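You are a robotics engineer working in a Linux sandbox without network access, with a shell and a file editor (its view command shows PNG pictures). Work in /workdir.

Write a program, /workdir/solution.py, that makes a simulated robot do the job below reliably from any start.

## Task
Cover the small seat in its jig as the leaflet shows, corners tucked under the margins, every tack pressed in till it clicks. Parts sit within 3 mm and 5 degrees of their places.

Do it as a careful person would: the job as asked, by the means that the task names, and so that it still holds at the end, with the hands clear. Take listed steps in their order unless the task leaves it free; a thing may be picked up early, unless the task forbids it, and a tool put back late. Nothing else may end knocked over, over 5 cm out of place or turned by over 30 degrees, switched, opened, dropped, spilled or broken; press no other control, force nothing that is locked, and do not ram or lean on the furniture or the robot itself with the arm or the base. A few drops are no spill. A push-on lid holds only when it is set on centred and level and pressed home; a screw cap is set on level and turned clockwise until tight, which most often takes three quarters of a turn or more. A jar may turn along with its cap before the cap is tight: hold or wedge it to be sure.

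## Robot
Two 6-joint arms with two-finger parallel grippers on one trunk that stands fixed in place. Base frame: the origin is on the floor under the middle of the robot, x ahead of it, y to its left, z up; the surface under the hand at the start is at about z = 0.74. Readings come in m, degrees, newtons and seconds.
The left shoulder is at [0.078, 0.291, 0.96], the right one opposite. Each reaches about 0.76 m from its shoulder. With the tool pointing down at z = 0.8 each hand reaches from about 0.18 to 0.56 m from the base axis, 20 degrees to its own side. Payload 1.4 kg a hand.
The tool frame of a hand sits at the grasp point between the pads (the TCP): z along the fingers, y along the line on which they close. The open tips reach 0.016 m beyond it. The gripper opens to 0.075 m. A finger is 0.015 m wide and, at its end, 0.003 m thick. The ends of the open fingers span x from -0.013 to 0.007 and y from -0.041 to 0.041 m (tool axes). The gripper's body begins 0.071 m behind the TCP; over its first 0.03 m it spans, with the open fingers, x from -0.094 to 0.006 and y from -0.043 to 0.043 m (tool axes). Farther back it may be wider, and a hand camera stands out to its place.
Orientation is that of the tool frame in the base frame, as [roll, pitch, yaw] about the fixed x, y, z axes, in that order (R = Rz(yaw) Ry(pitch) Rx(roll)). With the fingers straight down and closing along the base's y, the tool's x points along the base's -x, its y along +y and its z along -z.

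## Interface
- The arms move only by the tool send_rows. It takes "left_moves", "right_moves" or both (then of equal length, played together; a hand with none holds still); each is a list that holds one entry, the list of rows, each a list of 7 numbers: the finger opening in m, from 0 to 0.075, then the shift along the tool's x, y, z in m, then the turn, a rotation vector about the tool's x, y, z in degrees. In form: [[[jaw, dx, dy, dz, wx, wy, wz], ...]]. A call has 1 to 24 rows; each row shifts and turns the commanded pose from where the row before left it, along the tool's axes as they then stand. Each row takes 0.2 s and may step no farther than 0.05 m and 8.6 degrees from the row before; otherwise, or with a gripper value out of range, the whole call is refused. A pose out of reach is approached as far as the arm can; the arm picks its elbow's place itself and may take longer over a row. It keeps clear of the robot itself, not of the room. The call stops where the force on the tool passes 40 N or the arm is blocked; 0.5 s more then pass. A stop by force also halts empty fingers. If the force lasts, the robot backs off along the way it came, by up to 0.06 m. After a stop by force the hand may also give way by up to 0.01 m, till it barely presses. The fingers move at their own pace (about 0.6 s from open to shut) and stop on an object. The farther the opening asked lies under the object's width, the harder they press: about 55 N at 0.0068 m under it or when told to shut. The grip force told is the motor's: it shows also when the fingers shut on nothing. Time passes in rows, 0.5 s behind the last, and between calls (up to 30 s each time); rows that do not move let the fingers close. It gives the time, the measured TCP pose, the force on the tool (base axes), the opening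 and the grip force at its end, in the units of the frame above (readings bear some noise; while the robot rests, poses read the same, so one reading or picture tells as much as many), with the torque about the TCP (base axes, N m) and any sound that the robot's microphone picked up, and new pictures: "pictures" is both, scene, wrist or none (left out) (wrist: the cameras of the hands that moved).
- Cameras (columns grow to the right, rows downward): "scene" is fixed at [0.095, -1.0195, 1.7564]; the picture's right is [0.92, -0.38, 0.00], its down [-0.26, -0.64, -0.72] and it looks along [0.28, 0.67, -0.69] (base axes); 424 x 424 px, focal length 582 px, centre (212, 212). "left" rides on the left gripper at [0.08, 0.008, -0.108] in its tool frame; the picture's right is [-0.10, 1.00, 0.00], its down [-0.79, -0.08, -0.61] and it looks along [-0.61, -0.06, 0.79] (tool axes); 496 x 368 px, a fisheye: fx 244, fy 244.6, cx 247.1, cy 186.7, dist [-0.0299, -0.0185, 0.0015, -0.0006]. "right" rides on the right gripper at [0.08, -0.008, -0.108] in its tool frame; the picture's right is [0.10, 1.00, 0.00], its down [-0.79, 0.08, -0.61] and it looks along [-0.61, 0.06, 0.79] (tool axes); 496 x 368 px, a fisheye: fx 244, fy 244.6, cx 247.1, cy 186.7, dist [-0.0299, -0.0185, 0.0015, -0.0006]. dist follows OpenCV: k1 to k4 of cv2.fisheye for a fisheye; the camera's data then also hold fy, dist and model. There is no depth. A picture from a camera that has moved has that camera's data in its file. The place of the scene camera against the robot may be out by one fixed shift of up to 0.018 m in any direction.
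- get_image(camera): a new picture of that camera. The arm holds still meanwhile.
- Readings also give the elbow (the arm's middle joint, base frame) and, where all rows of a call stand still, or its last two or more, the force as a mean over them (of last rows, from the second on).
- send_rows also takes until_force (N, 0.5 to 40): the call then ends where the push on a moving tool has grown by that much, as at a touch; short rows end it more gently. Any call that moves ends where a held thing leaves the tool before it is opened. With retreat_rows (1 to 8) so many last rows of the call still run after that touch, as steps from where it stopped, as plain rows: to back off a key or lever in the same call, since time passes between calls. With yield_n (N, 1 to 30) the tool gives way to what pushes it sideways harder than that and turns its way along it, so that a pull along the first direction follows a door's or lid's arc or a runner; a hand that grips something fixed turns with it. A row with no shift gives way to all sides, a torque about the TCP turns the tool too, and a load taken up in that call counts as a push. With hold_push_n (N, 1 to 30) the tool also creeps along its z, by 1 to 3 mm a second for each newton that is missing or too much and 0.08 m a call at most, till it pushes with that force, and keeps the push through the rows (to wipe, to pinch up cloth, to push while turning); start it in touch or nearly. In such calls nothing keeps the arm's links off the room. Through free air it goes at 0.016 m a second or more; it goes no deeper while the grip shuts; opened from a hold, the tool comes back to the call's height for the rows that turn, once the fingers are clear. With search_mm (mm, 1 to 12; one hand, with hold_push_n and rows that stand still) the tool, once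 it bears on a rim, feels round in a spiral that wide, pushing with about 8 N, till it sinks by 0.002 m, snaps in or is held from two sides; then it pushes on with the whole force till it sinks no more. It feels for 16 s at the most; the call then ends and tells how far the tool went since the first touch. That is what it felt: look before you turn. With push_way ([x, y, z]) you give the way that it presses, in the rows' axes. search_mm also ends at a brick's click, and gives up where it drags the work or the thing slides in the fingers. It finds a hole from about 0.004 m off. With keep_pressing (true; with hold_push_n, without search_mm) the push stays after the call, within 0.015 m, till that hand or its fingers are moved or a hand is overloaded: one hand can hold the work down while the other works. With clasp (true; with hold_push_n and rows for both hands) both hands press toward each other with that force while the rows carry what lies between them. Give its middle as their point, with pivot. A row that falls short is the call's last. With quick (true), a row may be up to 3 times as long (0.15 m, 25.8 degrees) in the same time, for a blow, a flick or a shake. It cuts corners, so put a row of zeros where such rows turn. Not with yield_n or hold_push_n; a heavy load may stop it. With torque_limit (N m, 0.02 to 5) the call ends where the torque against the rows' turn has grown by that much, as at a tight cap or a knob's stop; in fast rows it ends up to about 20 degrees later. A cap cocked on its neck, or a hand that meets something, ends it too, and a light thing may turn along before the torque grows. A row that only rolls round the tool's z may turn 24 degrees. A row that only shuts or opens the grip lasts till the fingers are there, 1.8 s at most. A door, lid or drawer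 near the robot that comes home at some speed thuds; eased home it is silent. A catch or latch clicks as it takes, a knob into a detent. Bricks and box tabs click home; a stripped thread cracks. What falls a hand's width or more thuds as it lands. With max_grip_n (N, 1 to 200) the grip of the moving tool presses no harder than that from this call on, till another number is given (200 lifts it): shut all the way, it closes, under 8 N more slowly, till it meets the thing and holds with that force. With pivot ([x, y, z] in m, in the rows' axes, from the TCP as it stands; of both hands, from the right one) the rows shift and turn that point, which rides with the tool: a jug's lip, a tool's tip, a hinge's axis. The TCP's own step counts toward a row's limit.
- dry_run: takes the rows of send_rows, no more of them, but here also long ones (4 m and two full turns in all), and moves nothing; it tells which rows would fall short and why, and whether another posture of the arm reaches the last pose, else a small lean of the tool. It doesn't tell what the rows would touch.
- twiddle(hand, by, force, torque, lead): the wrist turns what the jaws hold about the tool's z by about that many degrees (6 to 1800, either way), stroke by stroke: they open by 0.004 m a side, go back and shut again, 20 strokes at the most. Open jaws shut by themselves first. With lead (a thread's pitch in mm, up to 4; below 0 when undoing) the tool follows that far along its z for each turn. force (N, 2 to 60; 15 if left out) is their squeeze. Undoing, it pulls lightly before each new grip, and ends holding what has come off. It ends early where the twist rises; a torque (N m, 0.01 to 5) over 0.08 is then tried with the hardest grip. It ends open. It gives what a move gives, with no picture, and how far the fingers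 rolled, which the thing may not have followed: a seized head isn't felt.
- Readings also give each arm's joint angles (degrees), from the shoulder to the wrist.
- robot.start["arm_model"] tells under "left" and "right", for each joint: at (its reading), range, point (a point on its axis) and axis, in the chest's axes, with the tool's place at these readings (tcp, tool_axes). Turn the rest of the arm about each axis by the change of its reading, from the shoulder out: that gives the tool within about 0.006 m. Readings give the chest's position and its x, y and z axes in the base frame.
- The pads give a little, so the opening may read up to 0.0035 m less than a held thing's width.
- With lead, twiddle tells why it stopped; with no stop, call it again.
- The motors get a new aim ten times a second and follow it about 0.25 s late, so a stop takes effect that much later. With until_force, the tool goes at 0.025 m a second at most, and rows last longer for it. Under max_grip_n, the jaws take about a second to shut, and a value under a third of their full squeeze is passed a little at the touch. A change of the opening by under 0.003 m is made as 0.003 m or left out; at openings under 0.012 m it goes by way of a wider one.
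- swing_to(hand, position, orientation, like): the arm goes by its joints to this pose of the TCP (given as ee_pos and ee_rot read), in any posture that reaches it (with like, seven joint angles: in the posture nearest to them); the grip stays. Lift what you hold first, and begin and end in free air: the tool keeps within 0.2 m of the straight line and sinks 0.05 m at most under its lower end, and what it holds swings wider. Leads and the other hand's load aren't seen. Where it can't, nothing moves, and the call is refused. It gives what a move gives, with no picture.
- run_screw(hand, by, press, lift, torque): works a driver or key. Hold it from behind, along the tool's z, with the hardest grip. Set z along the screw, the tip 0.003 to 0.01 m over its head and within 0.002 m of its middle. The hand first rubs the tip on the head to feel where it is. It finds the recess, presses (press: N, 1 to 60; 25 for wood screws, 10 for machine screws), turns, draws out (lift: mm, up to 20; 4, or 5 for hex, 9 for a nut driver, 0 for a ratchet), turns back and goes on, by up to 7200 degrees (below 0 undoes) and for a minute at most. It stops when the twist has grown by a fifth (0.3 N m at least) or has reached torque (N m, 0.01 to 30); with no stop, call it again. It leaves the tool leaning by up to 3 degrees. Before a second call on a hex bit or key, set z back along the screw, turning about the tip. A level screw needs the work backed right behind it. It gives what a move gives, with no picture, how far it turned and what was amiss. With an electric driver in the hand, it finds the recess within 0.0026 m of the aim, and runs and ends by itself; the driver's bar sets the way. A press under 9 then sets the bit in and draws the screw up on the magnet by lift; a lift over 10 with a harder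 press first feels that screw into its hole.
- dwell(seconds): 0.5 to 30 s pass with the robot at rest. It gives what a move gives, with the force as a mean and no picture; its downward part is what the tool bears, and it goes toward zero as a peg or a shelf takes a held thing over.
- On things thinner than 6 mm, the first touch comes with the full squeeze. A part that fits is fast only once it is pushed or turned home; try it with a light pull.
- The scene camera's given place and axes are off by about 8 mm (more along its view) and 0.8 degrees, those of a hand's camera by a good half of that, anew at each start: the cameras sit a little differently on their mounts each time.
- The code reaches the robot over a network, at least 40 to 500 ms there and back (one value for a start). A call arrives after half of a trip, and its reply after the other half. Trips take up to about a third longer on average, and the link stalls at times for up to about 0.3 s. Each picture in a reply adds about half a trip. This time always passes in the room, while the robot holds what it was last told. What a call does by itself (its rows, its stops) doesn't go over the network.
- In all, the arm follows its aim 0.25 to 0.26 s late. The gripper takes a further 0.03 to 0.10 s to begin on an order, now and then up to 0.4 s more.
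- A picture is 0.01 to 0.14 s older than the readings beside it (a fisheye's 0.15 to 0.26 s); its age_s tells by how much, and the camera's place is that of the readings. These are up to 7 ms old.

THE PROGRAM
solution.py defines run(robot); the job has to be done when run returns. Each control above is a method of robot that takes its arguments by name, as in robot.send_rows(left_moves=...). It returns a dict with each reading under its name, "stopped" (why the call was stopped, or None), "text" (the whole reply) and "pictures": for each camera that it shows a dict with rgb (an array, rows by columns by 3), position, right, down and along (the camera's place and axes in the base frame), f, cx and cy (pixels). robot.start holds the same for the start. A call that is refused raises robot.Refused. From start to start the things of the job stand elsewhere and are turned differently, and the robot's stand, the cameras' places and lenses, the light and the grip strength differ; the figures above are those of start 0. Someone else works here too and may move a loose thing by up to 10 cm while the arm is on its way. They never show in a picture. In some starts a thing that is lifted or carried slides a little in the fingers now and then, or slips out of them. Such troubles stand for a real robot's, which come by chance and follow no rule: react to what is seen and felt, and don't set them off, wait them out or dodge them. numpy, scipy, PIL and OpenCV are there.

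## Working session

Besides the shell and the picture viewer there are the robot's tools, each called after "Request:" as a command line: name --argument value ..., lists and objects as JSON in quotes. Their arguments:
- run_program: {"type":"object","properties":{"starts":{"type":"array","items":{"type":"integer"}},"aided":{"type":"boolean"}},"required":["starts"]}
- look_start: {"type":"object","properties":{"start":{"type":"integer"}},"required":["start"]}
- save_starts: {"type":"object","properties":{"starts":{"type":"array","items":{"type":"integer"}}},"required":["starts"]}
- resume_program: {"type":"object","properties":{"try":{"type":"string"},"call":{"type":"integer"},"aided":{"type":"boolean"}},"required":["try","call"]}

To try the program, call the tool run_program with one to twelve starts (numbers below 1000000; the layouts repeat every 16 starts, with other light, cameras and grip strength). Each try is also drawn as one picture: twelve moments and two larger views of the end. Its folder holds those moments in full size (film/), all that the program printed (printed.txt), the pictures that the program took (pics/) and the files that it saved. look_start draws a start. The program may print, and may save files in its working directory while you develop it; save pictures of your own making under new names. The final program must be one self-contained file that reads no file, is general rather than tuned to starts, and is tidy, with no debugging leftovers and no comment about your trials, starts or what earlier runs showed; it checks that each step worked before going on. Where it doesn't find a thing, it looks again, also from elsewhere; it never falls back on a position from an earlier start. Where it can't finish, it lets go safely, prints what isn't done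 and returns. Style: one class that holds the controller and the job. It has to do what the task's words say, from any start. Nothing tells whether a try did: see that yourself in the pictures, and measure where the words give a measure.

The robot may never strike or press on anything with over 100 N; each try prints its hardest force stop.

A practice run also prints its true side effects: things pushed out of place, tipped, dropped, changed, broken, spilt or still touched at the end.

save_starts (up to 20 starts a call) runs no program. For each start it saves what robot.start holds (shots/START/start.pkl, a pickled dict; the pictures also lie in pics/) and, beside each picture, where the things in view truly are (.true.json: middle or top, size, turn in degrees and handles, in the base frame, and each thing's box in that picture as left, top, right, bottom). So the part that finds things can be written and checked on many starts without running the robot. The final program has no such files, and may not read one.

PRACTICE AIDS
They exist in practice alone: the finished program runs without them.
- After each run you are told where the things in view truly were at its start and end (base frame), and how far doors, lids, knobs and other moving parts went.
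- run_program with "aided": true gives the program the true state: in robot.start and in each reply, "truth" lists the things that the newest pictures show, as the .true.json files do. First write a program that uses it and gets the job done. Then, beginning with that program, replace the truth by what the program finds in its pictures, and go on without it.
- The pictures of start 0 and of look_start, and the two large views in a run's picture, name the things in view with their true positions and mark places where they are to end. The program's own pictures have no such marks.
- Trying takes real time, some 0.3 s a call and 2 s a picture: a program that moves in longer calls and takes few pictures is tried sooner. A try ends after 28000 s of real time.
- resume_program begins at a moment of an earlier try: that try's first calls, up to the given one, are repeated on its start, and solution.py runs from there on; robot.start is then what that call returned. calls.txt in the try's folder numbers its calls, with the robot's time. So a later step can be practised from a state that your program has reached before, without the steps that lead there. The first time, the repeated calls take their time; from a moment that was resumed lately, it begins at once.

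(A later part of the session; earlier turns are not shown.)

View /workdir/v/s0_scene.png

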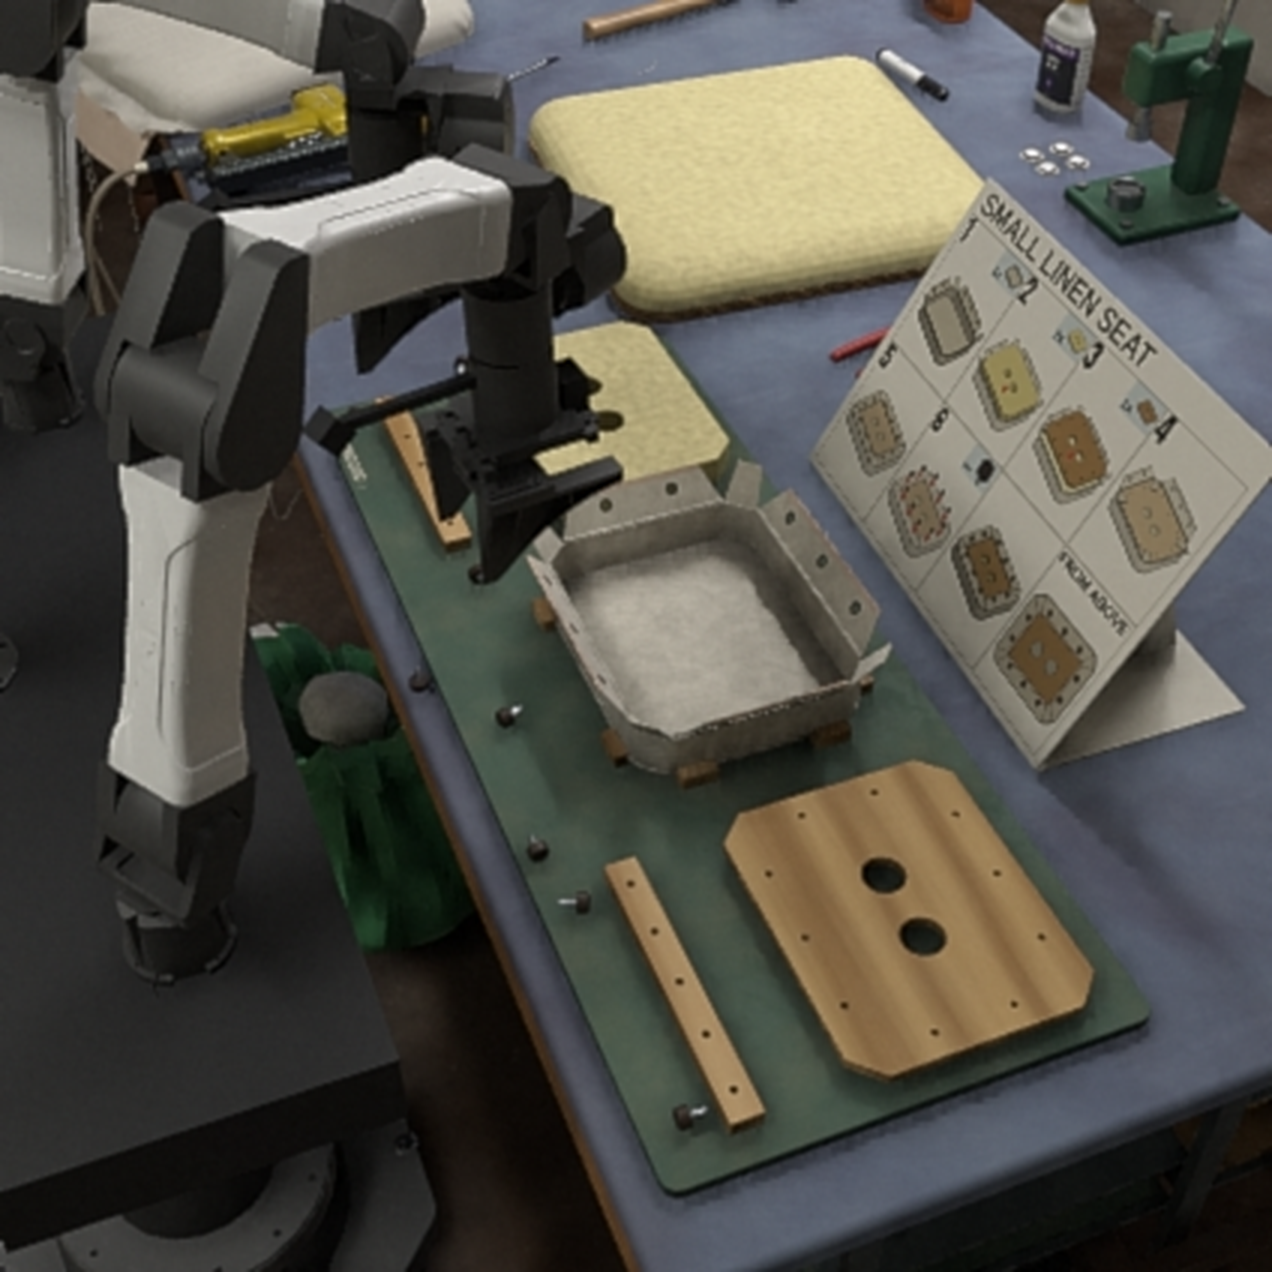

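View /workdir/v/s0_right.png

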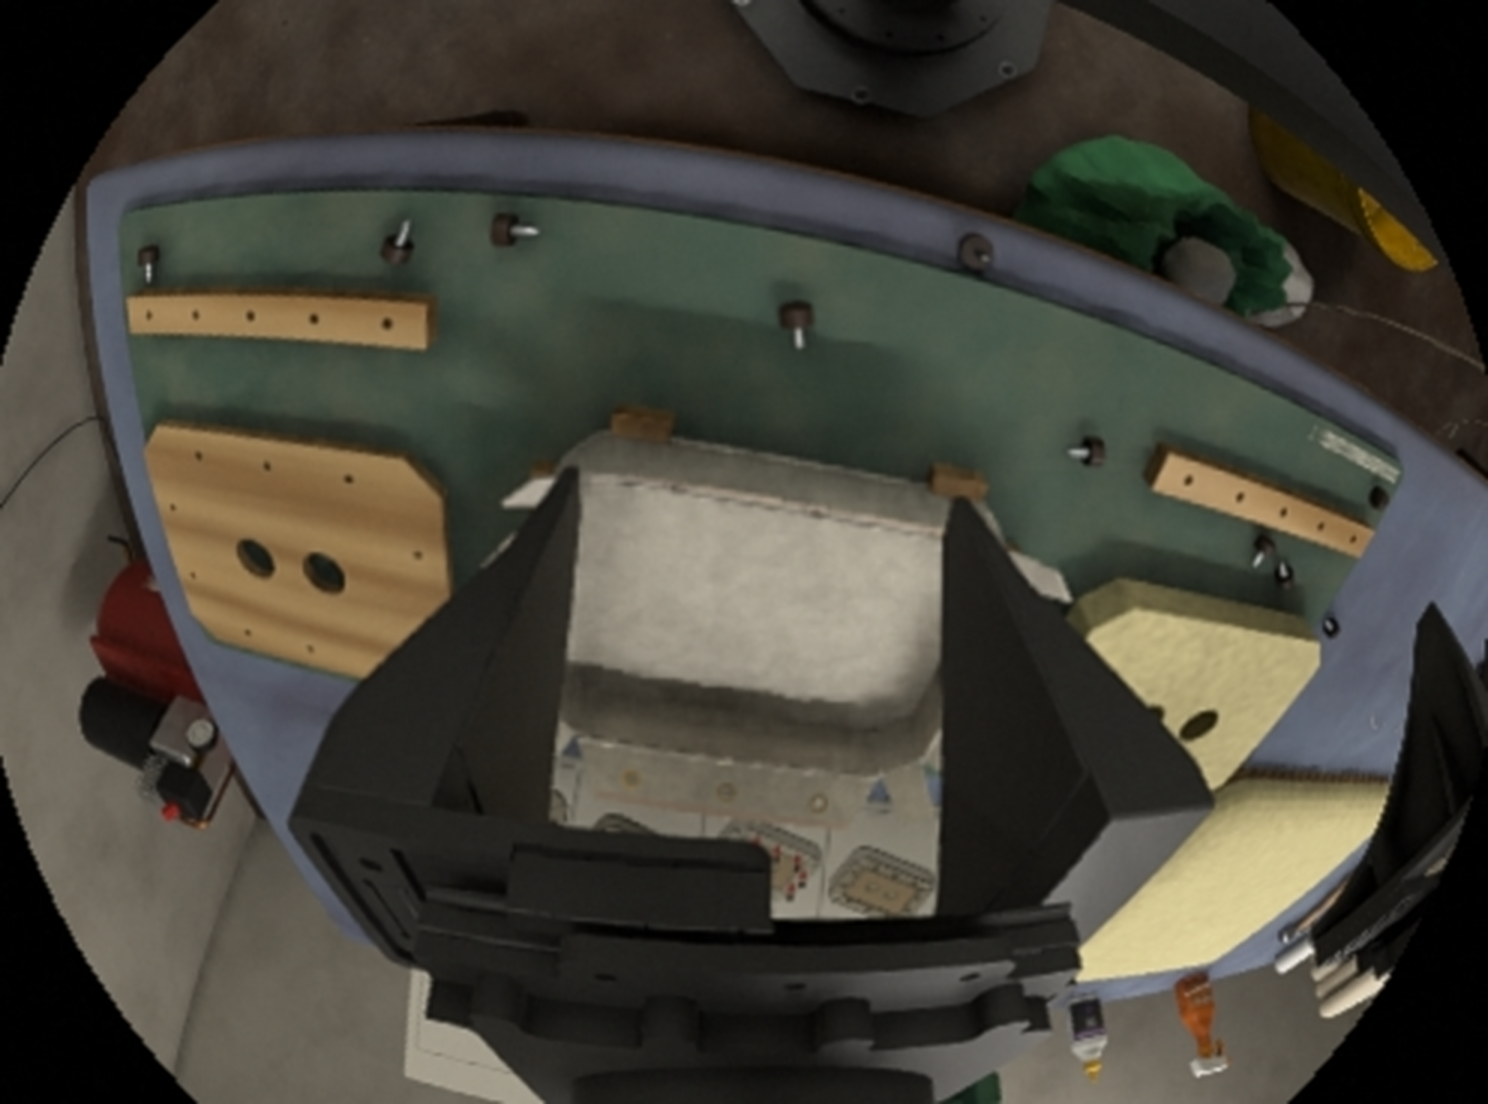

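```bash
cd /workdir; python3 -c "
from PIL import Image
for k in range(2):
    W=Image.new('RGB',(424*4,424*2))
    for i in range(8):
        W.paste(Image.open(f'shots/{k*8+i}/pics/000_scene.png'),((i%4)*424,(i//4)*424))
    W.save(f'v/all{k}.png')
"
python3 - <<'E'
import json,glob
for s in range(16):
    T={}
    for c in ['scene','left','right']:
        for t in json.load(open(f'/workdir/shots/{s}/pics/000_{c}.true.json'))['things']:
            T[(t['name'],tuple(t['centre']))]=t
    print('START',s)
    for k,t in sorted(T.items()):
        if t['name']=='press tack': print('   tack',t['centre'],t['yaw'],t['tilt'],t['foot_top_z'])
        elif 'pivot' in t: print('  ',t['name'],t['pivot'],t['axis'],t['now'])
        else: print('  ',t['name'],t['centre'],t['size'],t['yaw'])
E
```

```text
START 0
   drilled seat ply [0.535, -0.385, 0.765] [0.238, 0.188, 0.009] -90.0
   firm foam slab [0.535, 0.225, 0.775] [0.237, 0.187, 0.03] -90.0
   front left linen corner [0.425, 0.03, 0.796] [0.71, 0.71, 0.0] -35.1
   front linen margin [0.413, -0.08, 0.798] [0.0, 1.0, 0.0] -35.1
   front right linen corner [0.425, -0.19, 0.796] [-0.71, 0.71, 0.0] -35.1
   tack [0.287, -0.024, 0.751] 170.0 180 [0.74, 0.762]
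   tack [0.315, -0.232, 0.76] -87.0 91 [0.752, 0.768]
   tack [0.323, -0.291, 0.76] -22.0 91 [0.752, 0.768]
   tack [0.331, 0.334, 0.76] -90.0 91 [0.752, 0.768]
   tack [0.334, -0.478, 0.76] 177.0 91 [0.752, 0.768]
   tack [0.34, -0.099, 0.76] -162.0 91 [0.752, 0.768]
   tack [0.369, 0.065, 0.76] 102.0 91 [0.752, 0.768]
   tack [0.4, 0.233, 0.76] 176.0 91 [0.752, 0.768]
   tack [0.41, 0.267, 0.76] 49.0 91 [0.752, 0.768]
   tack [0.453, 0.385, 0.748] 67.0 91 [0.74, 0.756]
   right linen margin [0.51, -0.202, 0.798] [-1.0, 0.0, 0.0] -35.1
START 1
   drilled seat ply [0.585, -0.335, 0.765] [0.238, 0.188, 0.009] -90.0
   firm foam slab [0.585, 0.275, 0.775] [0.237, 0.187, 0.03] -90.0
   front left linen corner [0.475, 0.08, 0.796] [0.71, 0.71, 0.0] -35.1
   front linen margin [0.464, -0.03, 0.798] [0.0, 1.0, 0.0] -35.1
   front right linen corner [0.475, -0.14, 0.796] [-0.71, 0.71, 0.0] -35.1
   left linen margin [0.56, 0.091, 0.798] [1.0, 0.0, 0.0] -35.1
   tack [0.336, 0.083, 0.748] -107.0 91 [0.74, 0.756]
   tack [0.341, -0.42, 0.748] 100.0 91 [0.74, 0.756]
   tack [0.365, 0.331, 0.76] 5.0 91 [0.751, 0.769]
   tack [0.372, 0.002, 0.76] 58.0 91 [0.751, 0.769]
   tack [0.377, -0.367, 0.76] 12.0 91 [0.751, 0.769]
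   tack [0.398, 0.15, 0.76] 53.0 91 [0.751, 0.769]
   tack [0.419, 0.411, 0.76] -2.0 91 [0.751, 0.769]
   tack [0.423, -0.077, 0.76] -34.0 91 [0.751, 0.769]
   tack [0.428, -0.175, 0.76] -54.0 91 [0.751, 0.769]
   tack [0.452, -0.334, 0.76] -99.0 91 [0.751, 0.769]
START 2
   drilled seat ply [0.535, -0.335, 0.765] [0.238, 0.188, 0.009] -90.0
   firm foam slab [0.535, 0.275, 0.775] [0.237, 0.187, 0.03] -90.0
   front left linen corner [0.425, 0.08, 0.796] [0.71, 0.71, 0.0] -35.1
   front linen margin [0.413, -0.03, 0.798] [0.0, 1.0, 0.0] -35.1
   front right linen corner [0.425, -0.14, 0.796] [-0.71, 0.71, 0.0] -35.1
   left linen margin [0.51, 0.091, 0.798] [1.0, 0.0, 0.0] -35.1
   tack [0.284, 0.028, 0.748] -50.0 91 [0.74, 0.756]
   tack [0.29, 0.115, 0.75] -173.0 107 [0.739, 0.761]
   tack [0.312, 0.213, 0.76] -88.0 91 [0.752, 0.768]
   tack [0.331, -0.398, 0.76] 135.0 91 [0.752, 0.768]
   tack [0.332, -0.245, 0.76] -3.0 91 [0.752, 0.768]
   tack [0.343, -0.504, 0.748] 4.0 91 [0.74, 0.756]
   tack [0.351, -0.142, 0.76] -3.0 91 [0.752, 0.768]
   tack [0.354, 0.441, 0.748] 165.0 91 [0.74, 0.756]
   tack [0.357, -0.206, 0.76] -167.0 91 [0.752, 0.768]
   tack [0.366, 0.23, 0.766] -10.0 0 [0.755, 0.777]
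START 3
   drilled seat ply [0.535, -0.435, 0.765] [0.238, 0.188, 0.009] -90.0
   firm foam slab [0.535, 0.175, 0.775] [0.237, 0.187, 0.03] -90.0
   front left linen corner [0.425, -0.02, 0.796] [0.71, 0.71, 0.0] -35.1
   front linen margin [0.413, -0.13, 0.798] [0.0, 1.0, 0.0] -35.1
   front right linen corner [0.425, -0.24, 0.796] [-0.71, 0.71, 0.0] -35.1
   tack [0.279, -0.404, 0.751] -179.0 180 [0.74, 0.762]
   tack [0.285, 0.109, 0.748] -24.0 91 [0.74, 0.756]
   tack [0.285, 0.162, 0.748] -13.0 91 [0.74, 0.756]
   tack [0.324, -0.459, 0.76] -16.0 91 [0.752, 0.768]
   tack [0.33, -0.166, 0.76] 52.0 91 [0.752, 0.768]
   tack [0.355, 0.33, 0.751] 99.0 180 [0.74, 0.762]
   tack [0.366, -0.599, 0.748] -126.0 91 [0.74, 0.756]
   tack [0.367, -0.309, 0.76] -89.0 91 [0.752, 0.768]
   tack [0.374, -0.131, 0.76] -82.0 91 [0.752, 0.768]
   tack [0.382, -0.561, 0.76] -53.0 91 [0.752, 0.768]
   right linen margin [0.51, -0.252, 0.798] [-1.0, 0.0, 0.0] -35.1
START 4
   drilled seat ply [0.535, -0.485, 0.765] [0.238, 0.188, 0.009] -90.0
   firm foam slab [0.535, 0.125, 0.775] [0.237, 0.187, 0.03] -90.0
   front left linen corner [0.425, -0.07, 0.796] [0.71, 0.71, 0.0] -35.1
   front linen margin [0.413, -0.18, 0.798] [0.0, 1.0, 0.0] -35.1
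   front right linen corner [0.425, -0.29, 0.796] [-0.71, 0.71, 0.0] -35.1
   left linen margin [0.51, -0.059, 0.798] [1.0, 0.0, 0.0] -35.1
   tack [0.285, -0.495, 0.751] 137.0 180 [0.74, 0.762]
   tack [0.288, -0.302, 0.748] -103.0 91 [0.74, 0.756]
   tack [0.289, 0.084, 0.75] -172.0 103 [0.739, 0.76]
   tack [0.306, -0.581, 0.76] -5.0 91 [0.752, 0.768]
   tack [0.32, -0.176, 0.76] -106.0 91 [0.752, 0.768]
   tack [0.325, 0.142, 0.76] 0.0 91 [0.752, 0.768]
   tack [0.369, -0.322, 0.76] -56.0 91 [0.752, 0.768]
   tack [0.398, -0.58, 0.76] 86.0 91 [0.752, 0.768]
   tack [0.399, 0.132, 0.76] -9.0 91 [0.752, 0.768]
   tack [0.408, 0.06, 0.76] 91.0 91 [0.752, 0.768]
START 5
   drilled seat ply [0.535, -0.335, 0.765] [0.238, 0.188, 0.009] -90.0
   firm foam slab [0.535, 0.275, 0.775] [0.237, 0.187, 0.03] -90.0
   front left linen corner [0.425, 0.08, 0.796] [0.71, 0.71, 0.0] -35.1
   front right linen corner [0.425, -0.14, 0.796] [-0.71, 0.71, 0.0] -35.1
   left linen margin [0.51, 0.091, 0.798] [1.0, 0.0, 0.0] -35.1
   tack [0.284, 0.385, 0.748] 46.0 91 [0.74, 0.756]
   tack [0.29, -0.194, 0.751] 136.0 180 [0.74, 0.762]
   tack [0.303, -0.097, 0.76] 62.0 91 [0.752, 0.768]
   tack [0.304, 0.02, 0.76] 24.0 91 [0.752, 0.768]
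   tack [0.314, 0.298, 0.76] -14.0 91 [0.752, 0.768]
   tack [0.339, -0.36, 0.76] 37.0 91 [0.752, 0.768]
   tack [0.367, 0.003, 0.76] 84.0 91 [0.752, 0.768]
   tack [0.409, -0.379, 0.76] 180.0 91 [0.752, 0.768]
   tack [0.431, 0.426, 0.748] -75.0 91 [0.74, 0.756]
   tack [0.462, 0.422, 0.748] -177.0 91 [0.74, 0.756]
   right linen margin [0.51, -0.152, 0.798] [-1.0, 0.0, 0.0] -35.1
START 6
   drilled seat ply [0.485, -0.335, 0.765] [0.238, 0.188, 0.009] -90.0
   firm foam slab [0.485, 0.275, 0.775] [0.237, 0.187, 0.03] -90.0
   front left linen corner [0.375, 0.08, 0.796] [0.71, 0.71, 0.0] -35.1
   front right linen corner [0.375, -0.14, 0.796] [-0.71, 0.71, 0.0] -35.1
   left linen margin [0.46, 0.091, 0.798] [1.0, 0.0, 0.0] -35.1
   tack [0.235, 0.308, 0.748] 16.0 91 [0.74, 0.756]
   tack [0.257, -0.163, 0.76] -101.0 91 [0.752, 0.768]
   tack [0.261, -0.425, 0.76] -63.0 91 [0.752, 0.768]
   tack [0.261, 0.162, 0.76] -80.0 91 [0.752, 0.768]
   tack [0.265, 0.02, 0.76] -135.0 91 [0.752, 0.768]
   tack [0.27, -0.236, 0.76] -65.0 91 [0.752, 0.768]
   tack [0.27, -0.202, 0.76] -64.0 91 [0.752, 0.768]
   tack [0.271, 0.241, 0.76] 25.0 91 [0.752, 0.768]
   tack [0.334, 0.433, 0.748] -92.0 91 [0.74, 0.756]
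   tack [0.36, -0.403, 0.76] 6.0 91 [0.752, 0.768]
   right linen margin [0.46, -0.152, 0.798] [-1.0, 0.0, 0.0] -35.1
START 7
   drilled seat ply [0.485, -0.385, 0.765] [0.238, 0.188, 0.009] -90.0
   firm foam slab [0.485, 0.225, 0.775] [0.237, 0.187, 0.03] -90.0
   front left linen corner [0.375, 0.03, 0.796] [0.71, 0.71, 0.0] -35.1
   front right linen corner [0.375, -0.19, 0.796] [-0.71, 0.71, 0.0] -35.1
   left linen margin [0.46, 0.041, 0.798] [1.0, 0.0, 0.0] -35.1
   tack [0.242, -0.425, 0.748] 121.0 91 [0.74, 0.756]
   tack [0.265, 0.057, 0.76] 25.0 91 [0.752, 0.768]
   tack [0.266, 0.225, 0.76] 48.0 91 [0.752, 0.768]
   tack [0.271, -0.177, 0.76] -7.0 91 [0.752, 0.768]
   tack [0.273, 0.17, 0.76] 120.0 91 [0.752, 0.768]
   tack [0.306, -0.059, 0.76] -79.0 91 [0.752, 0.768]
   tack [0.34, 0.339, 0.76] 131.0 91 [0.752, 0.768]
   tack [0.343, -0.358, 0.76] -152.0 91 [0.752, 0.768]
   tack [0.344, -0.267, 0.76] 158.0 91 [0.752, 0.768]
   tack [0.356, 0.146, 0.76] -36.0 91 [0.752, 0.768]
   right linen margin [0.46, -0.202, 0.798] [-1.0, 0.0, 0.0] -35.1
START 8
   drilled seat ply [0.485, -0.385, 0.765] [0.238, 0.188, 0.009] -90.0
   firm foam slab [0.485, 0.225, 0.775] [0.237, 0.187, 0.03] -90.0
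   front left linen corner [0.375, 0.03, 0.796] [0.71, 0.71, 0.0] -35.1
   front linen margin [0.363, -0.08, 0.798] [0.0, 1.0, 0.0] -35.1
   front right linen corner [0.375, -0.19, 0.796] [-0.71, 0.71, 0.0] -35.1
   tack [0.247, -0.011, 0.76] -99.0 91 [0.751, 0.769]
   tack [0.257, -0.136, 0.76] 37.0 91 [0.751, 0.769]
   tack [0.273, 0.33, 0.76] -32.0 91 [0.751, 0.769]
   tack [0.279, -0.495, 0.76] 51.0 91 [0.751, 0.769]
   tack [0.3, -0.02, 0.76] -91.0 91 [0.751, 0.769]
   tack [0.344, -0.472, 0.76] 69.0 91 [0.751, 0.769]
   tack [0.346, -0.433, 0.76] 52.0 91 [0.751, 0.769]
   tack [0.35, -0.344, 0.76] 46.0 91 [0.751, 0.769]
   tack [0.355, 0.133, 0.76] -70.0 91 [0.751, 0.769]
   tack [0.357, 0.266, 0.76] -89.0 91 [0.751, 0.769]
   right linen margin [0.46, -0.202, 0.798] [-1.0, 0.0, 0.0] -35.1
START 9
   drilled seat ply [0.535, -0.335, 0.765] [0.238, 0.188, 0.009] -90.0
   firm foam slab [0.535, 0.275, 0.775] [0.237, 0.187, 0.03] -90.0
   front left linen corner [0.425, 0.08, 0.796] [0.71, 0.71, 0.0] -35.1
   front linen margin [0.414, -0.03, 0.798] [0.0, 1.0, 0.0] -35.1
   front right linen corner [0.425, -0.14, 0.796] [-0.71, 0.71, 0.0] -35.1
   left linen margin [0.51, 0.091, 0.798] [1.0, 0.0, 0.0] -35.1
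   tack [0.288, -0.45, 0.748] -99.0 91 [0.739, 0.757]
   tack [0.288, 0.15, 0.748] -106.0 91 [0.74, 0.756]
   tack [0.296, -0.282, 0.76] 87.0 91 [0.751, 0.769]
   tack [0.301, -0.323, 0.76] 53.0 91 [0.751, 0.769]
   tack [0.311, -0.074, 0.76] -44.0 91 [0.751, 0.769]
   tack [0.319, 0.368, 0.76] -61.0 91 [0.751, 0.769]
   tack [0.325, 0.296, 0.76] -40.0 91 [0.751, 0.769]
   tack [0.362, -0.172, 0.76] 14.0 91 [0.751, 0.769]
   tack [0.389, 0.267, 0.76] 4.0 91 [0.751, 0.769]
   tack [0.41, 0.369, 0.76] -98.0 91 [0.751, 0.769]
START 10
   drilled seat ply [0.485, -0.385, 0.765] [0.238, 0.188, 0.009] -90.0
   firm foam slab [0.485, 0.225, 0.775] [0.237, 0.187, 0.03] -90.0
   front left linen corner [0.375, 0.03, 0.796] [0.71, 0.71, 0.0] -35.1
   front linen margin [0.363, -0.08, 0.798] [0.0, 1.0, 0.0] -35.1
   front right linen corner [0.375, -0.19, 0.796] [-0.71, 0.71, 0.0] -35.1
   tack [0.229, 0.182, 0.748] 47.0 91 [0.74, 0.756]
   tack [0.232, -0.332, 0.748] 62.0 91 [0.74, 0.756]
   tack [0.234, -0.216, 0.751] 177.0 180 [0.74, 0.762]
   tack [0.257, -0.446, 0.76] -65.0 91 [0.751, 0.769]
   tack [0.27, 0.195, 0.76] 80.0 91 [0.751, 0.769]
   tack [0.275, -0.521, 0.76] 2.0 91 [0.751, 0.769]
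   tack [0.299, 0.399, 0.748] -63.0 91 [0.74, 0.756]
   tack [0.336, 0.388, 0.748] -55.0 91 [0.74, 0.756]
   tack [0.358, 0.242, 0.76] -4.0 91 [0.751, 0.769]
   tack [0.362, -0.507, 0.76] -55.0 91 [0.751, 0.769]
   right linen margin [0.46, -0.202, 0.798] [-1.0, 0.0, 0.0] -35.1
START 11
   drilled seat ply [0.535, -0.335, 0.765] [0.238, 0.188, 0.009] -90.0
   firm foam slab [0.535, 0.275, 0.775] [0.237, 0.187, 0.03] -90.0
   front left linen corner [0.425, 0.08, 0.796] [0.71, 0.71, 0.0] -35.1
   front linen margin [0.413, -0.03, 0.798] [0.0, 1.0, 0.0] -35.1
   front right linen corner [0.425, -0.14, 0.796] [-0.71, 0.71, 0.0] -35.1
   left linen margin [0.51, 0.091, 0.798] [1.0, 0.0, 0.0] -35.1
   tack [0.285, 0.231, 0.748] 167.0 91 [0.74, 0.756]
   tack [0.308, 0.434, 0.748] -162.0 91 [0.74, 0.756]
   tack [0.311, -0.259, 0.76] 162.0 91 [0.752, 0.768]
   tack [0.321, 0.325, 0.76] 67.0 91 [0.752, 0.768]
   tack [0.33, -0.491, 0.748] 58.0 91 [0.74, 0.756]
   tack [0.33, -0.312, 0.76] 128.0 91 [0.752, 0.768]
   tack [0.383, 0.125, 0.76] 69.0 91 [0.752, 0.768]
   tack [0.4, 0.26, 0.76] 19.0 91 [0.752, 0.768]
   tack [0.421, -0.245, 0.76] 111.0 91 [0.752, 0.768]
   tack [0.432, -0.194, 0.76] 92.0 91 [0.752, 0.768]
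START 12
   drilled seat ply [0.535, -0.435, 0.765] [0.238, 0.188, 0.009] -90.0
   firm foam slab [0.535, 0.175, 0.775] [0.237, 0.187, 0.03] -90.0
   front left linen corner [0.425, -0.02, 0.796] [0.71, 0.71, 0.0] -35.1
   front linen margin [0.413, -0.13, 0.798] [0.0, 1.0, 0.0] -35.1
   front right linen corner [0.425, -0.24, 0.796] [-0.71, 0.71, 0.0] -35.1
   left linen margin [0.51, -0.009, 0.798] [1.0, 0.0, 0.0] -35.1
   tack [0.326, -0.127, 0.76] 133.0 91 [0.752, 0.768]
   tack [0.331, 0.394, 0.748] -121.0 91 [0.738, 0.758]
   tack [0.335, -0.336, 0.76] -87.0 91 [0.752, 0.768]
   tack [0.335, 0.169, 0.76] 90.0 91 [0.752, 0.768]
   tack [0.337, -0.41, 0.76] -103.0 91 [0.752, 0.768]
   tack [0.34, 0.03, 0.76] 107.0 91 [0.752, 0.768]
   tack [0.344, -0.249, 0.76] 28.0 91 [0.752, 0.768]
   tack [0.402, -0.278, 0.76] 101.0 91 [0.752, 0.768]
   tack [0.413, 0.11, 0.76] -67.0 91 [0.752, 0.768]
   tack [0.416, -0.471, 0.76] 66.0 91 [0.752, 0.768]
START 13
   drilled seat ply [0.585, -0.335, 0.765] [0.238, 0.188, 0.009] -90.0
   firm foam slab [0.585, 0.275, 0.775] [0.237, 0.187, 0.03] -90.0
   front left linen corner [0.475, 0.08, 0.796] [0.71, 0.71, 0.0] -35.1
   front linen margin [0.463, -0.03, 0.798] [0.0, 1.0, 0.0] -35.1
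   front right linen corner [0.475, -0.14, 0.796] [-0.71, 0.71, 0.0] -35.1
   left linen margin [0.56, 0.091, 0.798] [1.0, 0.0, 0.0] -35.1
   tack [0.358, 0.176, 0.76] -89.0 91 [0.752, 0.768]
   tack [0.368, -0.301, 0.76] 77.0 91 [0.752, 0.768]
   tack [0.373, -0.353, 0.76] 66.0 91 [0.752, 0.768]
   tack [0.385, -0.387, 0.76] -63.0 91 [0.752, 0.768]
   tack [0.409, 0.028, 0.76] 159.0 91 [0.752, 0.768]
   tack [0.421, 0.435, 0.748] 74.0 91 [0.74, 0.756]
   tack [0.444, 0.226, 0.76] 97.0 91 [0.752, 0.768]
   tack [0.453, -0.399, 0.76] 176.0 91 [0.752, 0.768]
   tack [0.458, -0.35, 0.76] 173.0 91 [0.752, 0.768]
   tack [0.467, 0.282, 0.76] 145.0 91 [0.752, 0.768]
START 14
   drilled seat ply [0.485, -0.285, 0.765] [0.238, 0.188, 0.009] -90.0
   firm foam slab [0.485, 0.325, 0.775] [0.237, 0.187, 0.03] -90.0
   front left linen corner [0.375, 0.13, 0.796] [0.71, 0.71, 0.0] -35.1
   front linen margin [0.364, 0.02, 0.798] [0.0, 1.0, 0.0] -35.1
   front right linen corner [0.375, -0.09, 0.796] [-0.71, 0.71, 0.0] -35.1
   left linen margin [0.46, 0.141, 0.798] [1.0, 0.0, 0.0] -35.1
   tack [0.232, -0.104, 0.748] 86.0 91 [0.74, 0.756]
   tack [0.233, -0.006, 0.748] -110.0 91 [0.74, 0.756]
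   tack [0.235, 0.408, 0.748] -126.0 91 [0.74, 0.756]
   tack [0.258, 0.161, 0.76] -115.0 91 [0.751, 0.769]
   tack [0.27, -0.271, 0.76] 78.0 91 [0.751, 0.769]
   tack [0.272, 0.244, 0.76] 56.0 91 [0.751, 0.769]
   tack [0.282, -0.12, 0.76] -53.0 91 [0.751, 0.769]
   tack [0.294, 0.362, 0.76] 170.0 91 [0.751, 0.769]
   tack [0.301, 0.188, 0.76] 25.0 91 [0.751, 0.769]
   tack [0.349, -0.168, 0.76] 81.0 91 [0.751, 0.769]
START 15
   drilled seat ply [0.535, -0.385, 0.765] [0.238, 0.188, 0.009] -90.0
   firm foam slab [0.535, 0.225, 0.775] [0.237, 0.187, 0.03] -90.0
   front left linen corner [0.425, 0.03, 0.796] [0.71, 0.71, 0.0] -35.1
   front linen margin [0.414, -0.08, 0.798] [0.0, 1.0, 0.0] -35.1
   front right linen corner [0.425, -0.19, 0.796] [-0.71, 0.71, 0.0] -35.1
   tack [0.288, 0.077, 0.748] -69.0 91 [0.74, 0.756]
   tack [0.303, -0.387, 0.76] -45.0 91 [0.752, 0.768]
   tack [0.311, -0.003, 0.76] 161.0 91 [0.752, 0.768]
   tack [0.337, -0.235, 0.76] 92.0 91 [0.752, 0.768]
   tack [0.343, -0.112, 0.76] 83.0 91 [0.752, 0.768]
   tack [0.348, -0.071, 0.76] -105.0 91 [0.752, 0.768]
   tack [0.379, -0.201, 0.76] -34.0 91 [0.752, 0.768]
   tack [0.404, 0.387, 0.748] -68.0 91 [0.74, 0.756]
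   tack [0.406, 0.181, 0.76] -154.0 91 [0.752, 0.768]
   tack [0.416, -0.37, 0.76] -18.0 91 [0.752, 0.768]
   right linen margin [0.51, -0.202, 0.798] [-1.0, 0.0, 0.0] -35.1
```

View /workdir/v/all0.png

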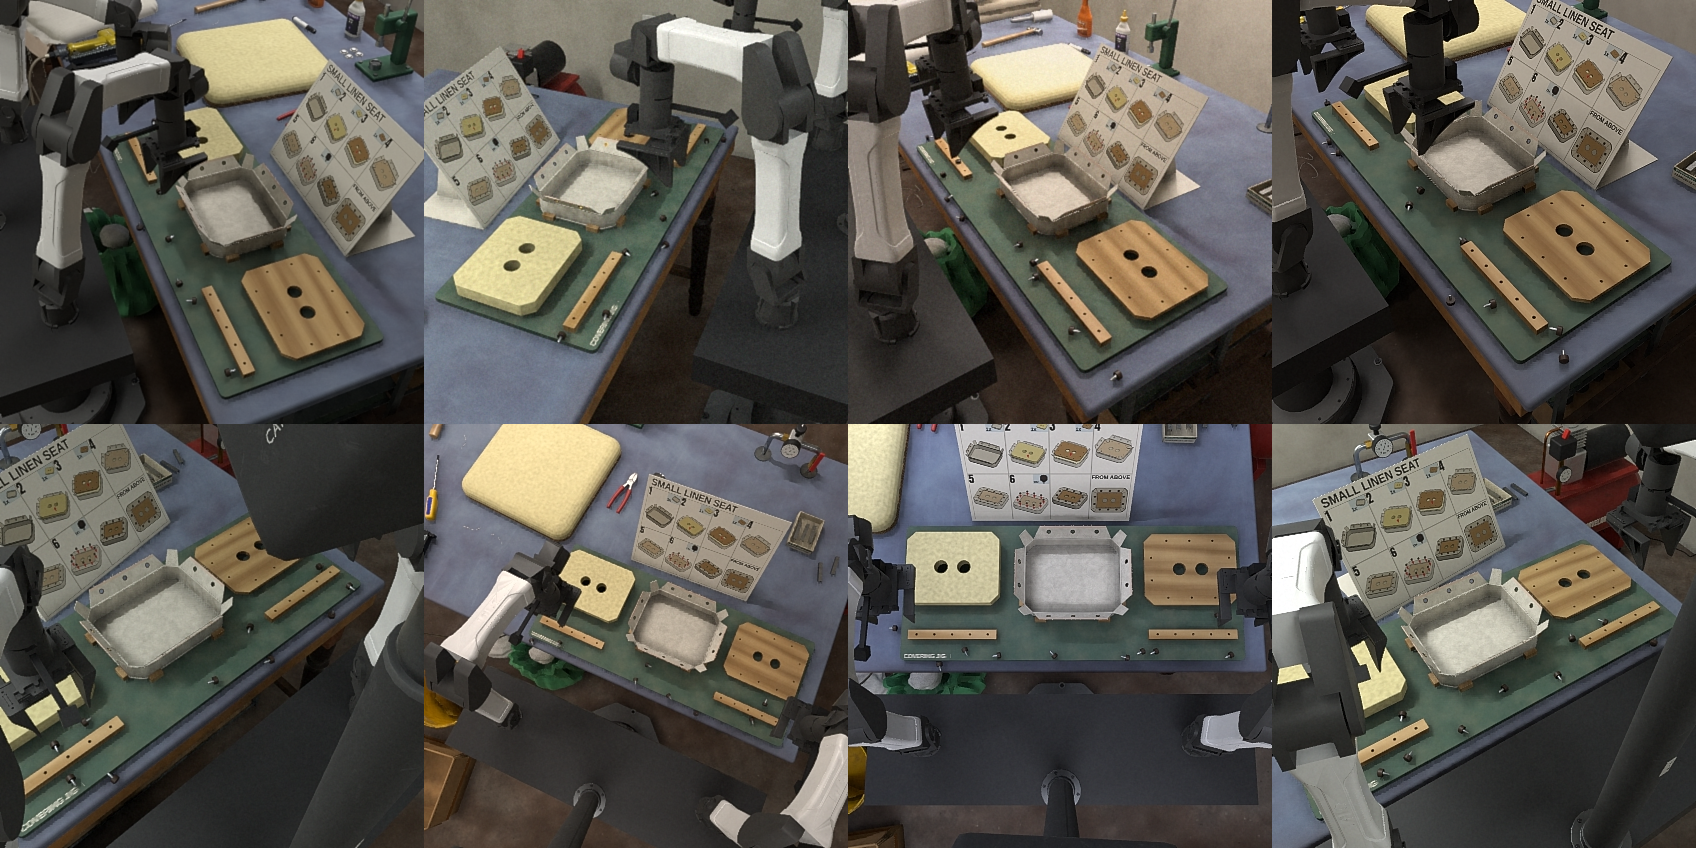

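View /workdir/v/all1.png

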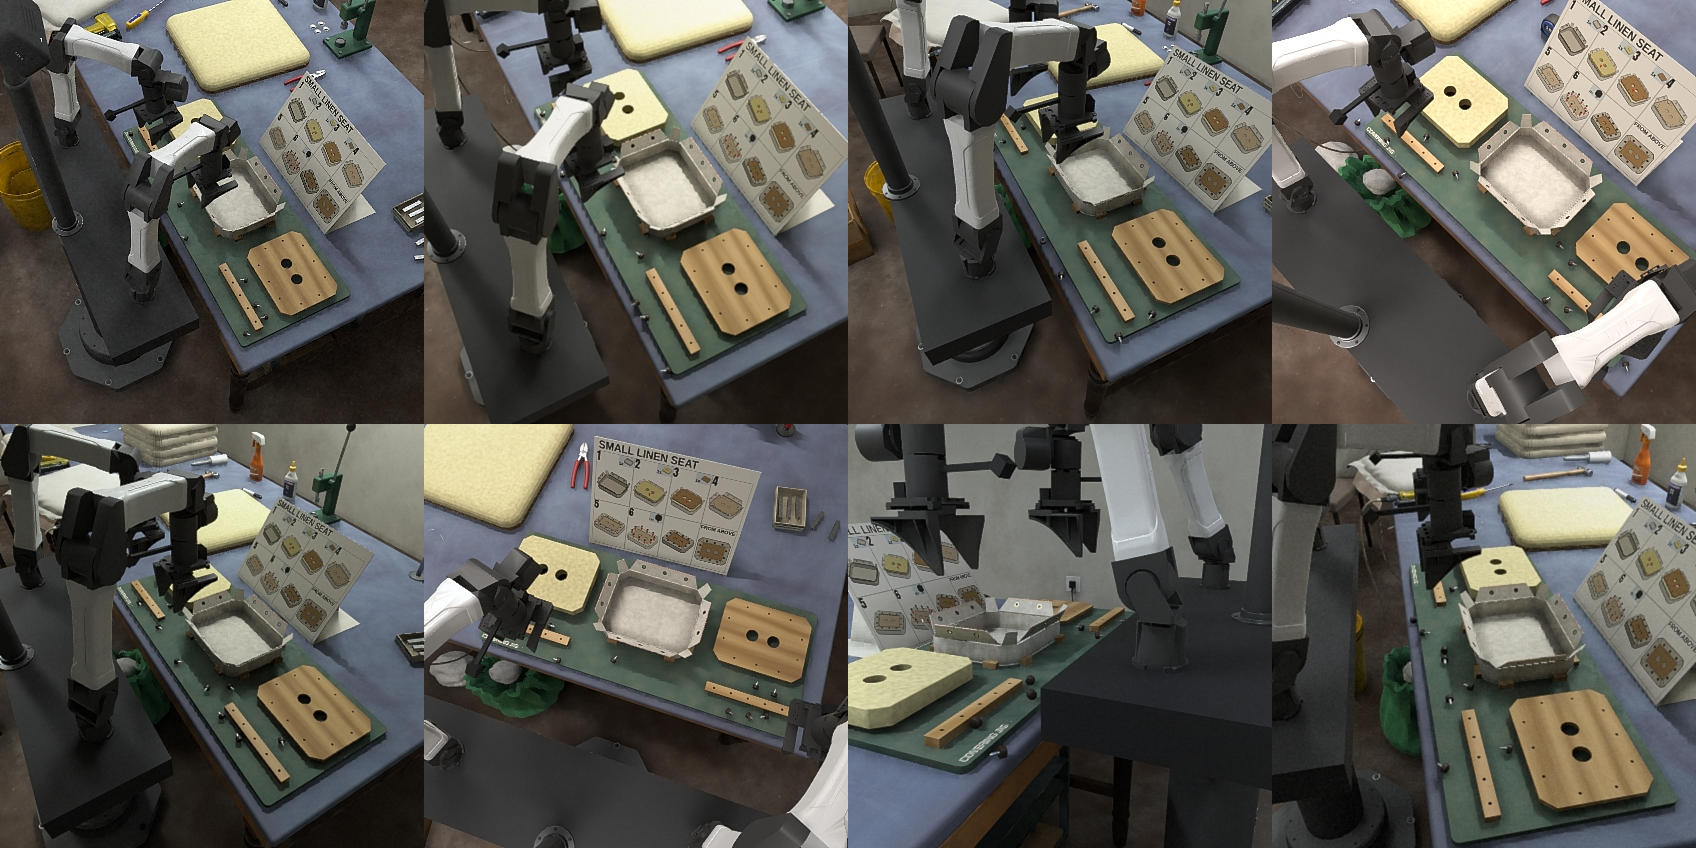

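```bash
cd /workdir; python3 -c "
from PIL import Image
im=Image.open('shots/6/pics/000_scene.png').crop((40,0,400,240)); im.resize((im.width*4,im.height*4),Image.LANCZOS).save('v/a.png')
im=Image.open('shots/13/pics/000_scene.png').crop((150,0,370,260)); im.resize((im.width*5,im.height*5),Image.LANCZOS).save('v/b.png')
"; cat shots/*/pics/000_scene.json | sed 's/}/}\n/g'
```

```text
{"position": [0.095, -1.0195, 1.7564], "right": [0.9239, -0.3826, 0.0], "down": [-0.2645, -0.6388, -0.7225], "along": [0.2764, 0.6675, -0.6914], "f": 582.5, "cx": 212.0, "cy": 212.0, "age_s": 0.05}
{"position": [0.014, 1.0192, 1.6098], "right": [-0.9326, -0.361, 0.0], "down": [-0.2151, 0.5557, -0.8031], "along": [0.2899, -0.7489, -0.5959], "f": 582.5, "cx": 212.0, "cy": 212.0, "age_s": 0.112}
{"position": [0.0274, -0.7566, 1.5071], "right": [0.9062, -0.4228, 0.0], "down": [-0.3153, -0.6759, -0.6661], "along": [0.2816, 0.6037, -0.7458], "f": 376.2, "cx": 212.0, "cy": 212.0, "age_s": 0.062}
{"position": [0.1007, -0.2621, 1.8617], "right": [0.7149, -0.6992, 0.0], "down": [-0.6577, -0.6724, -0.3394], "along": [0.2373, 0.2427, -0.9406], "f": 462.3, "cx": 212.0, "cy": 212.0, "age_s": 0.1}
{"position": [0.041, -0.7825, 1.5136], "right": [0.8651, -0.5016, 0.0], "down": [-0.3408, -0.5878, -0.7337], "along": [0.368, 0.6347, -0.6795], "f": 382.7, "cx": 212.0, "cy": 212.0, "age_s": 0.054}
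{"position": [0.179, -0.1183, 1.8219], "right": [0.3217, -0.9468, 0.0], "down": [-0.9011, -0.3062, -0.307], "along": [0.2907, 0.0988, -0.9517], "f": 404.8, "cx": 212.0, "cy": 212.0, "age_s": 0.026}
{"position": [-0.0404, 0.8717, 1.0621], "right": [-0.9124, -0.4094, 0.0], "down": [-0.1092, 0.2434, -0.9637], "along": [0.3945, -0.8793, -0.2668], "f": 476.6, "cx": 212.0, "cy": 212.0, "age_s": 0.114}
{"position": [0.2786, -0.8835, 1.4022], "right": [0.9797, -0.2002, 0.0], "down": [-0.1175, -0.5751, -0.8096], "along": [0.1621, 0.7932, -0.587], "f": 472.2, "cx": 212.0, "cy": 212.0, "age_s": 0.097}
{"position": [0.0536, -0.798, 1.4477], "right": [0.849, -0.5284, 0.0], "down": [-0.3362, -0.5402, -0.7715], "along": [0.4076, 0.655, -0.6362], "f": 454.4, "cx": 212.0, "cy": 212.0, "age_s": 0.089}
{"position": [0.0339, -0.8601, 1.4729], "right": [0.8177, -0.5756, 0.0], "down": [-0.3932, -0.5586, -0.7304], "along": [0.4204, 0.5972, -0.6831], "f": 510.4, "cx": 212.0, "cy": 212.0, "age_s": 0.037}
{"position": [-0.0898, 0.1958, 1.6297], "right": [-0.6447, -0.7644, 0.0], "down": [-0.6084, 0.5131, -0.6055], "along": [0.4629, -0.3904, -0.7959], "f": 501.6, "cx": 212.0, "cy": 212.0, "age_s": 0.111}
{"position": [0.2227, -0.019, 1.8829], "right": [0.3959, -0.9183, 0.0], "down": [-0.8974, -0.3868, -0.2124], "along": [0.195, 0.0841, -0.9772], "f": 346.4, "cx": 212.0, "cy": 212.0, "age_s": 0.101}
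{"position": [0.1417, -0.0037, 1.8877], "right": [0.004, -1.0, 0.0], "down": [-0.9877, -0.0039, -0.1562], "along": [0.1562, 0.0006, -0.9877], "f": 443.4, "cx": 212.0, "cy": 212.0, "age_s": 0.051}
{"position": [-0.1649, 0.2783, 1.6181], "right": [-0.5169, -0.856, 0.0], "down": [-0.6505, 0.3928, -0.65], "along": [0.5564, -0.336, -0.76], "f": 491.5, "cx": 212.0, "cy": 212.0, "age_s": 0.038}
{"position": [-0.1043, -1.0152, 2.2789], "right": [0.8922, -0.4516, 0.0], "down": [-0.3681, -0.7272, -0.5794], "along": [0.2616, 0.5169, -0.8151], "f": 582.5, "cx": 212.0, "cy": 212.0, "age_s": 0.061}
{"position": [0.0844, -0.719, 1.9847], "right": [0.9024, -0.4309, 0.0], "down": [-0.365, -0.7643, -0.5316], "along": [0.2291, 0.4798, -0.847], "f": 549.8, "cx": 212.0, "cy": 212.0, "age_s": 0.051}
```

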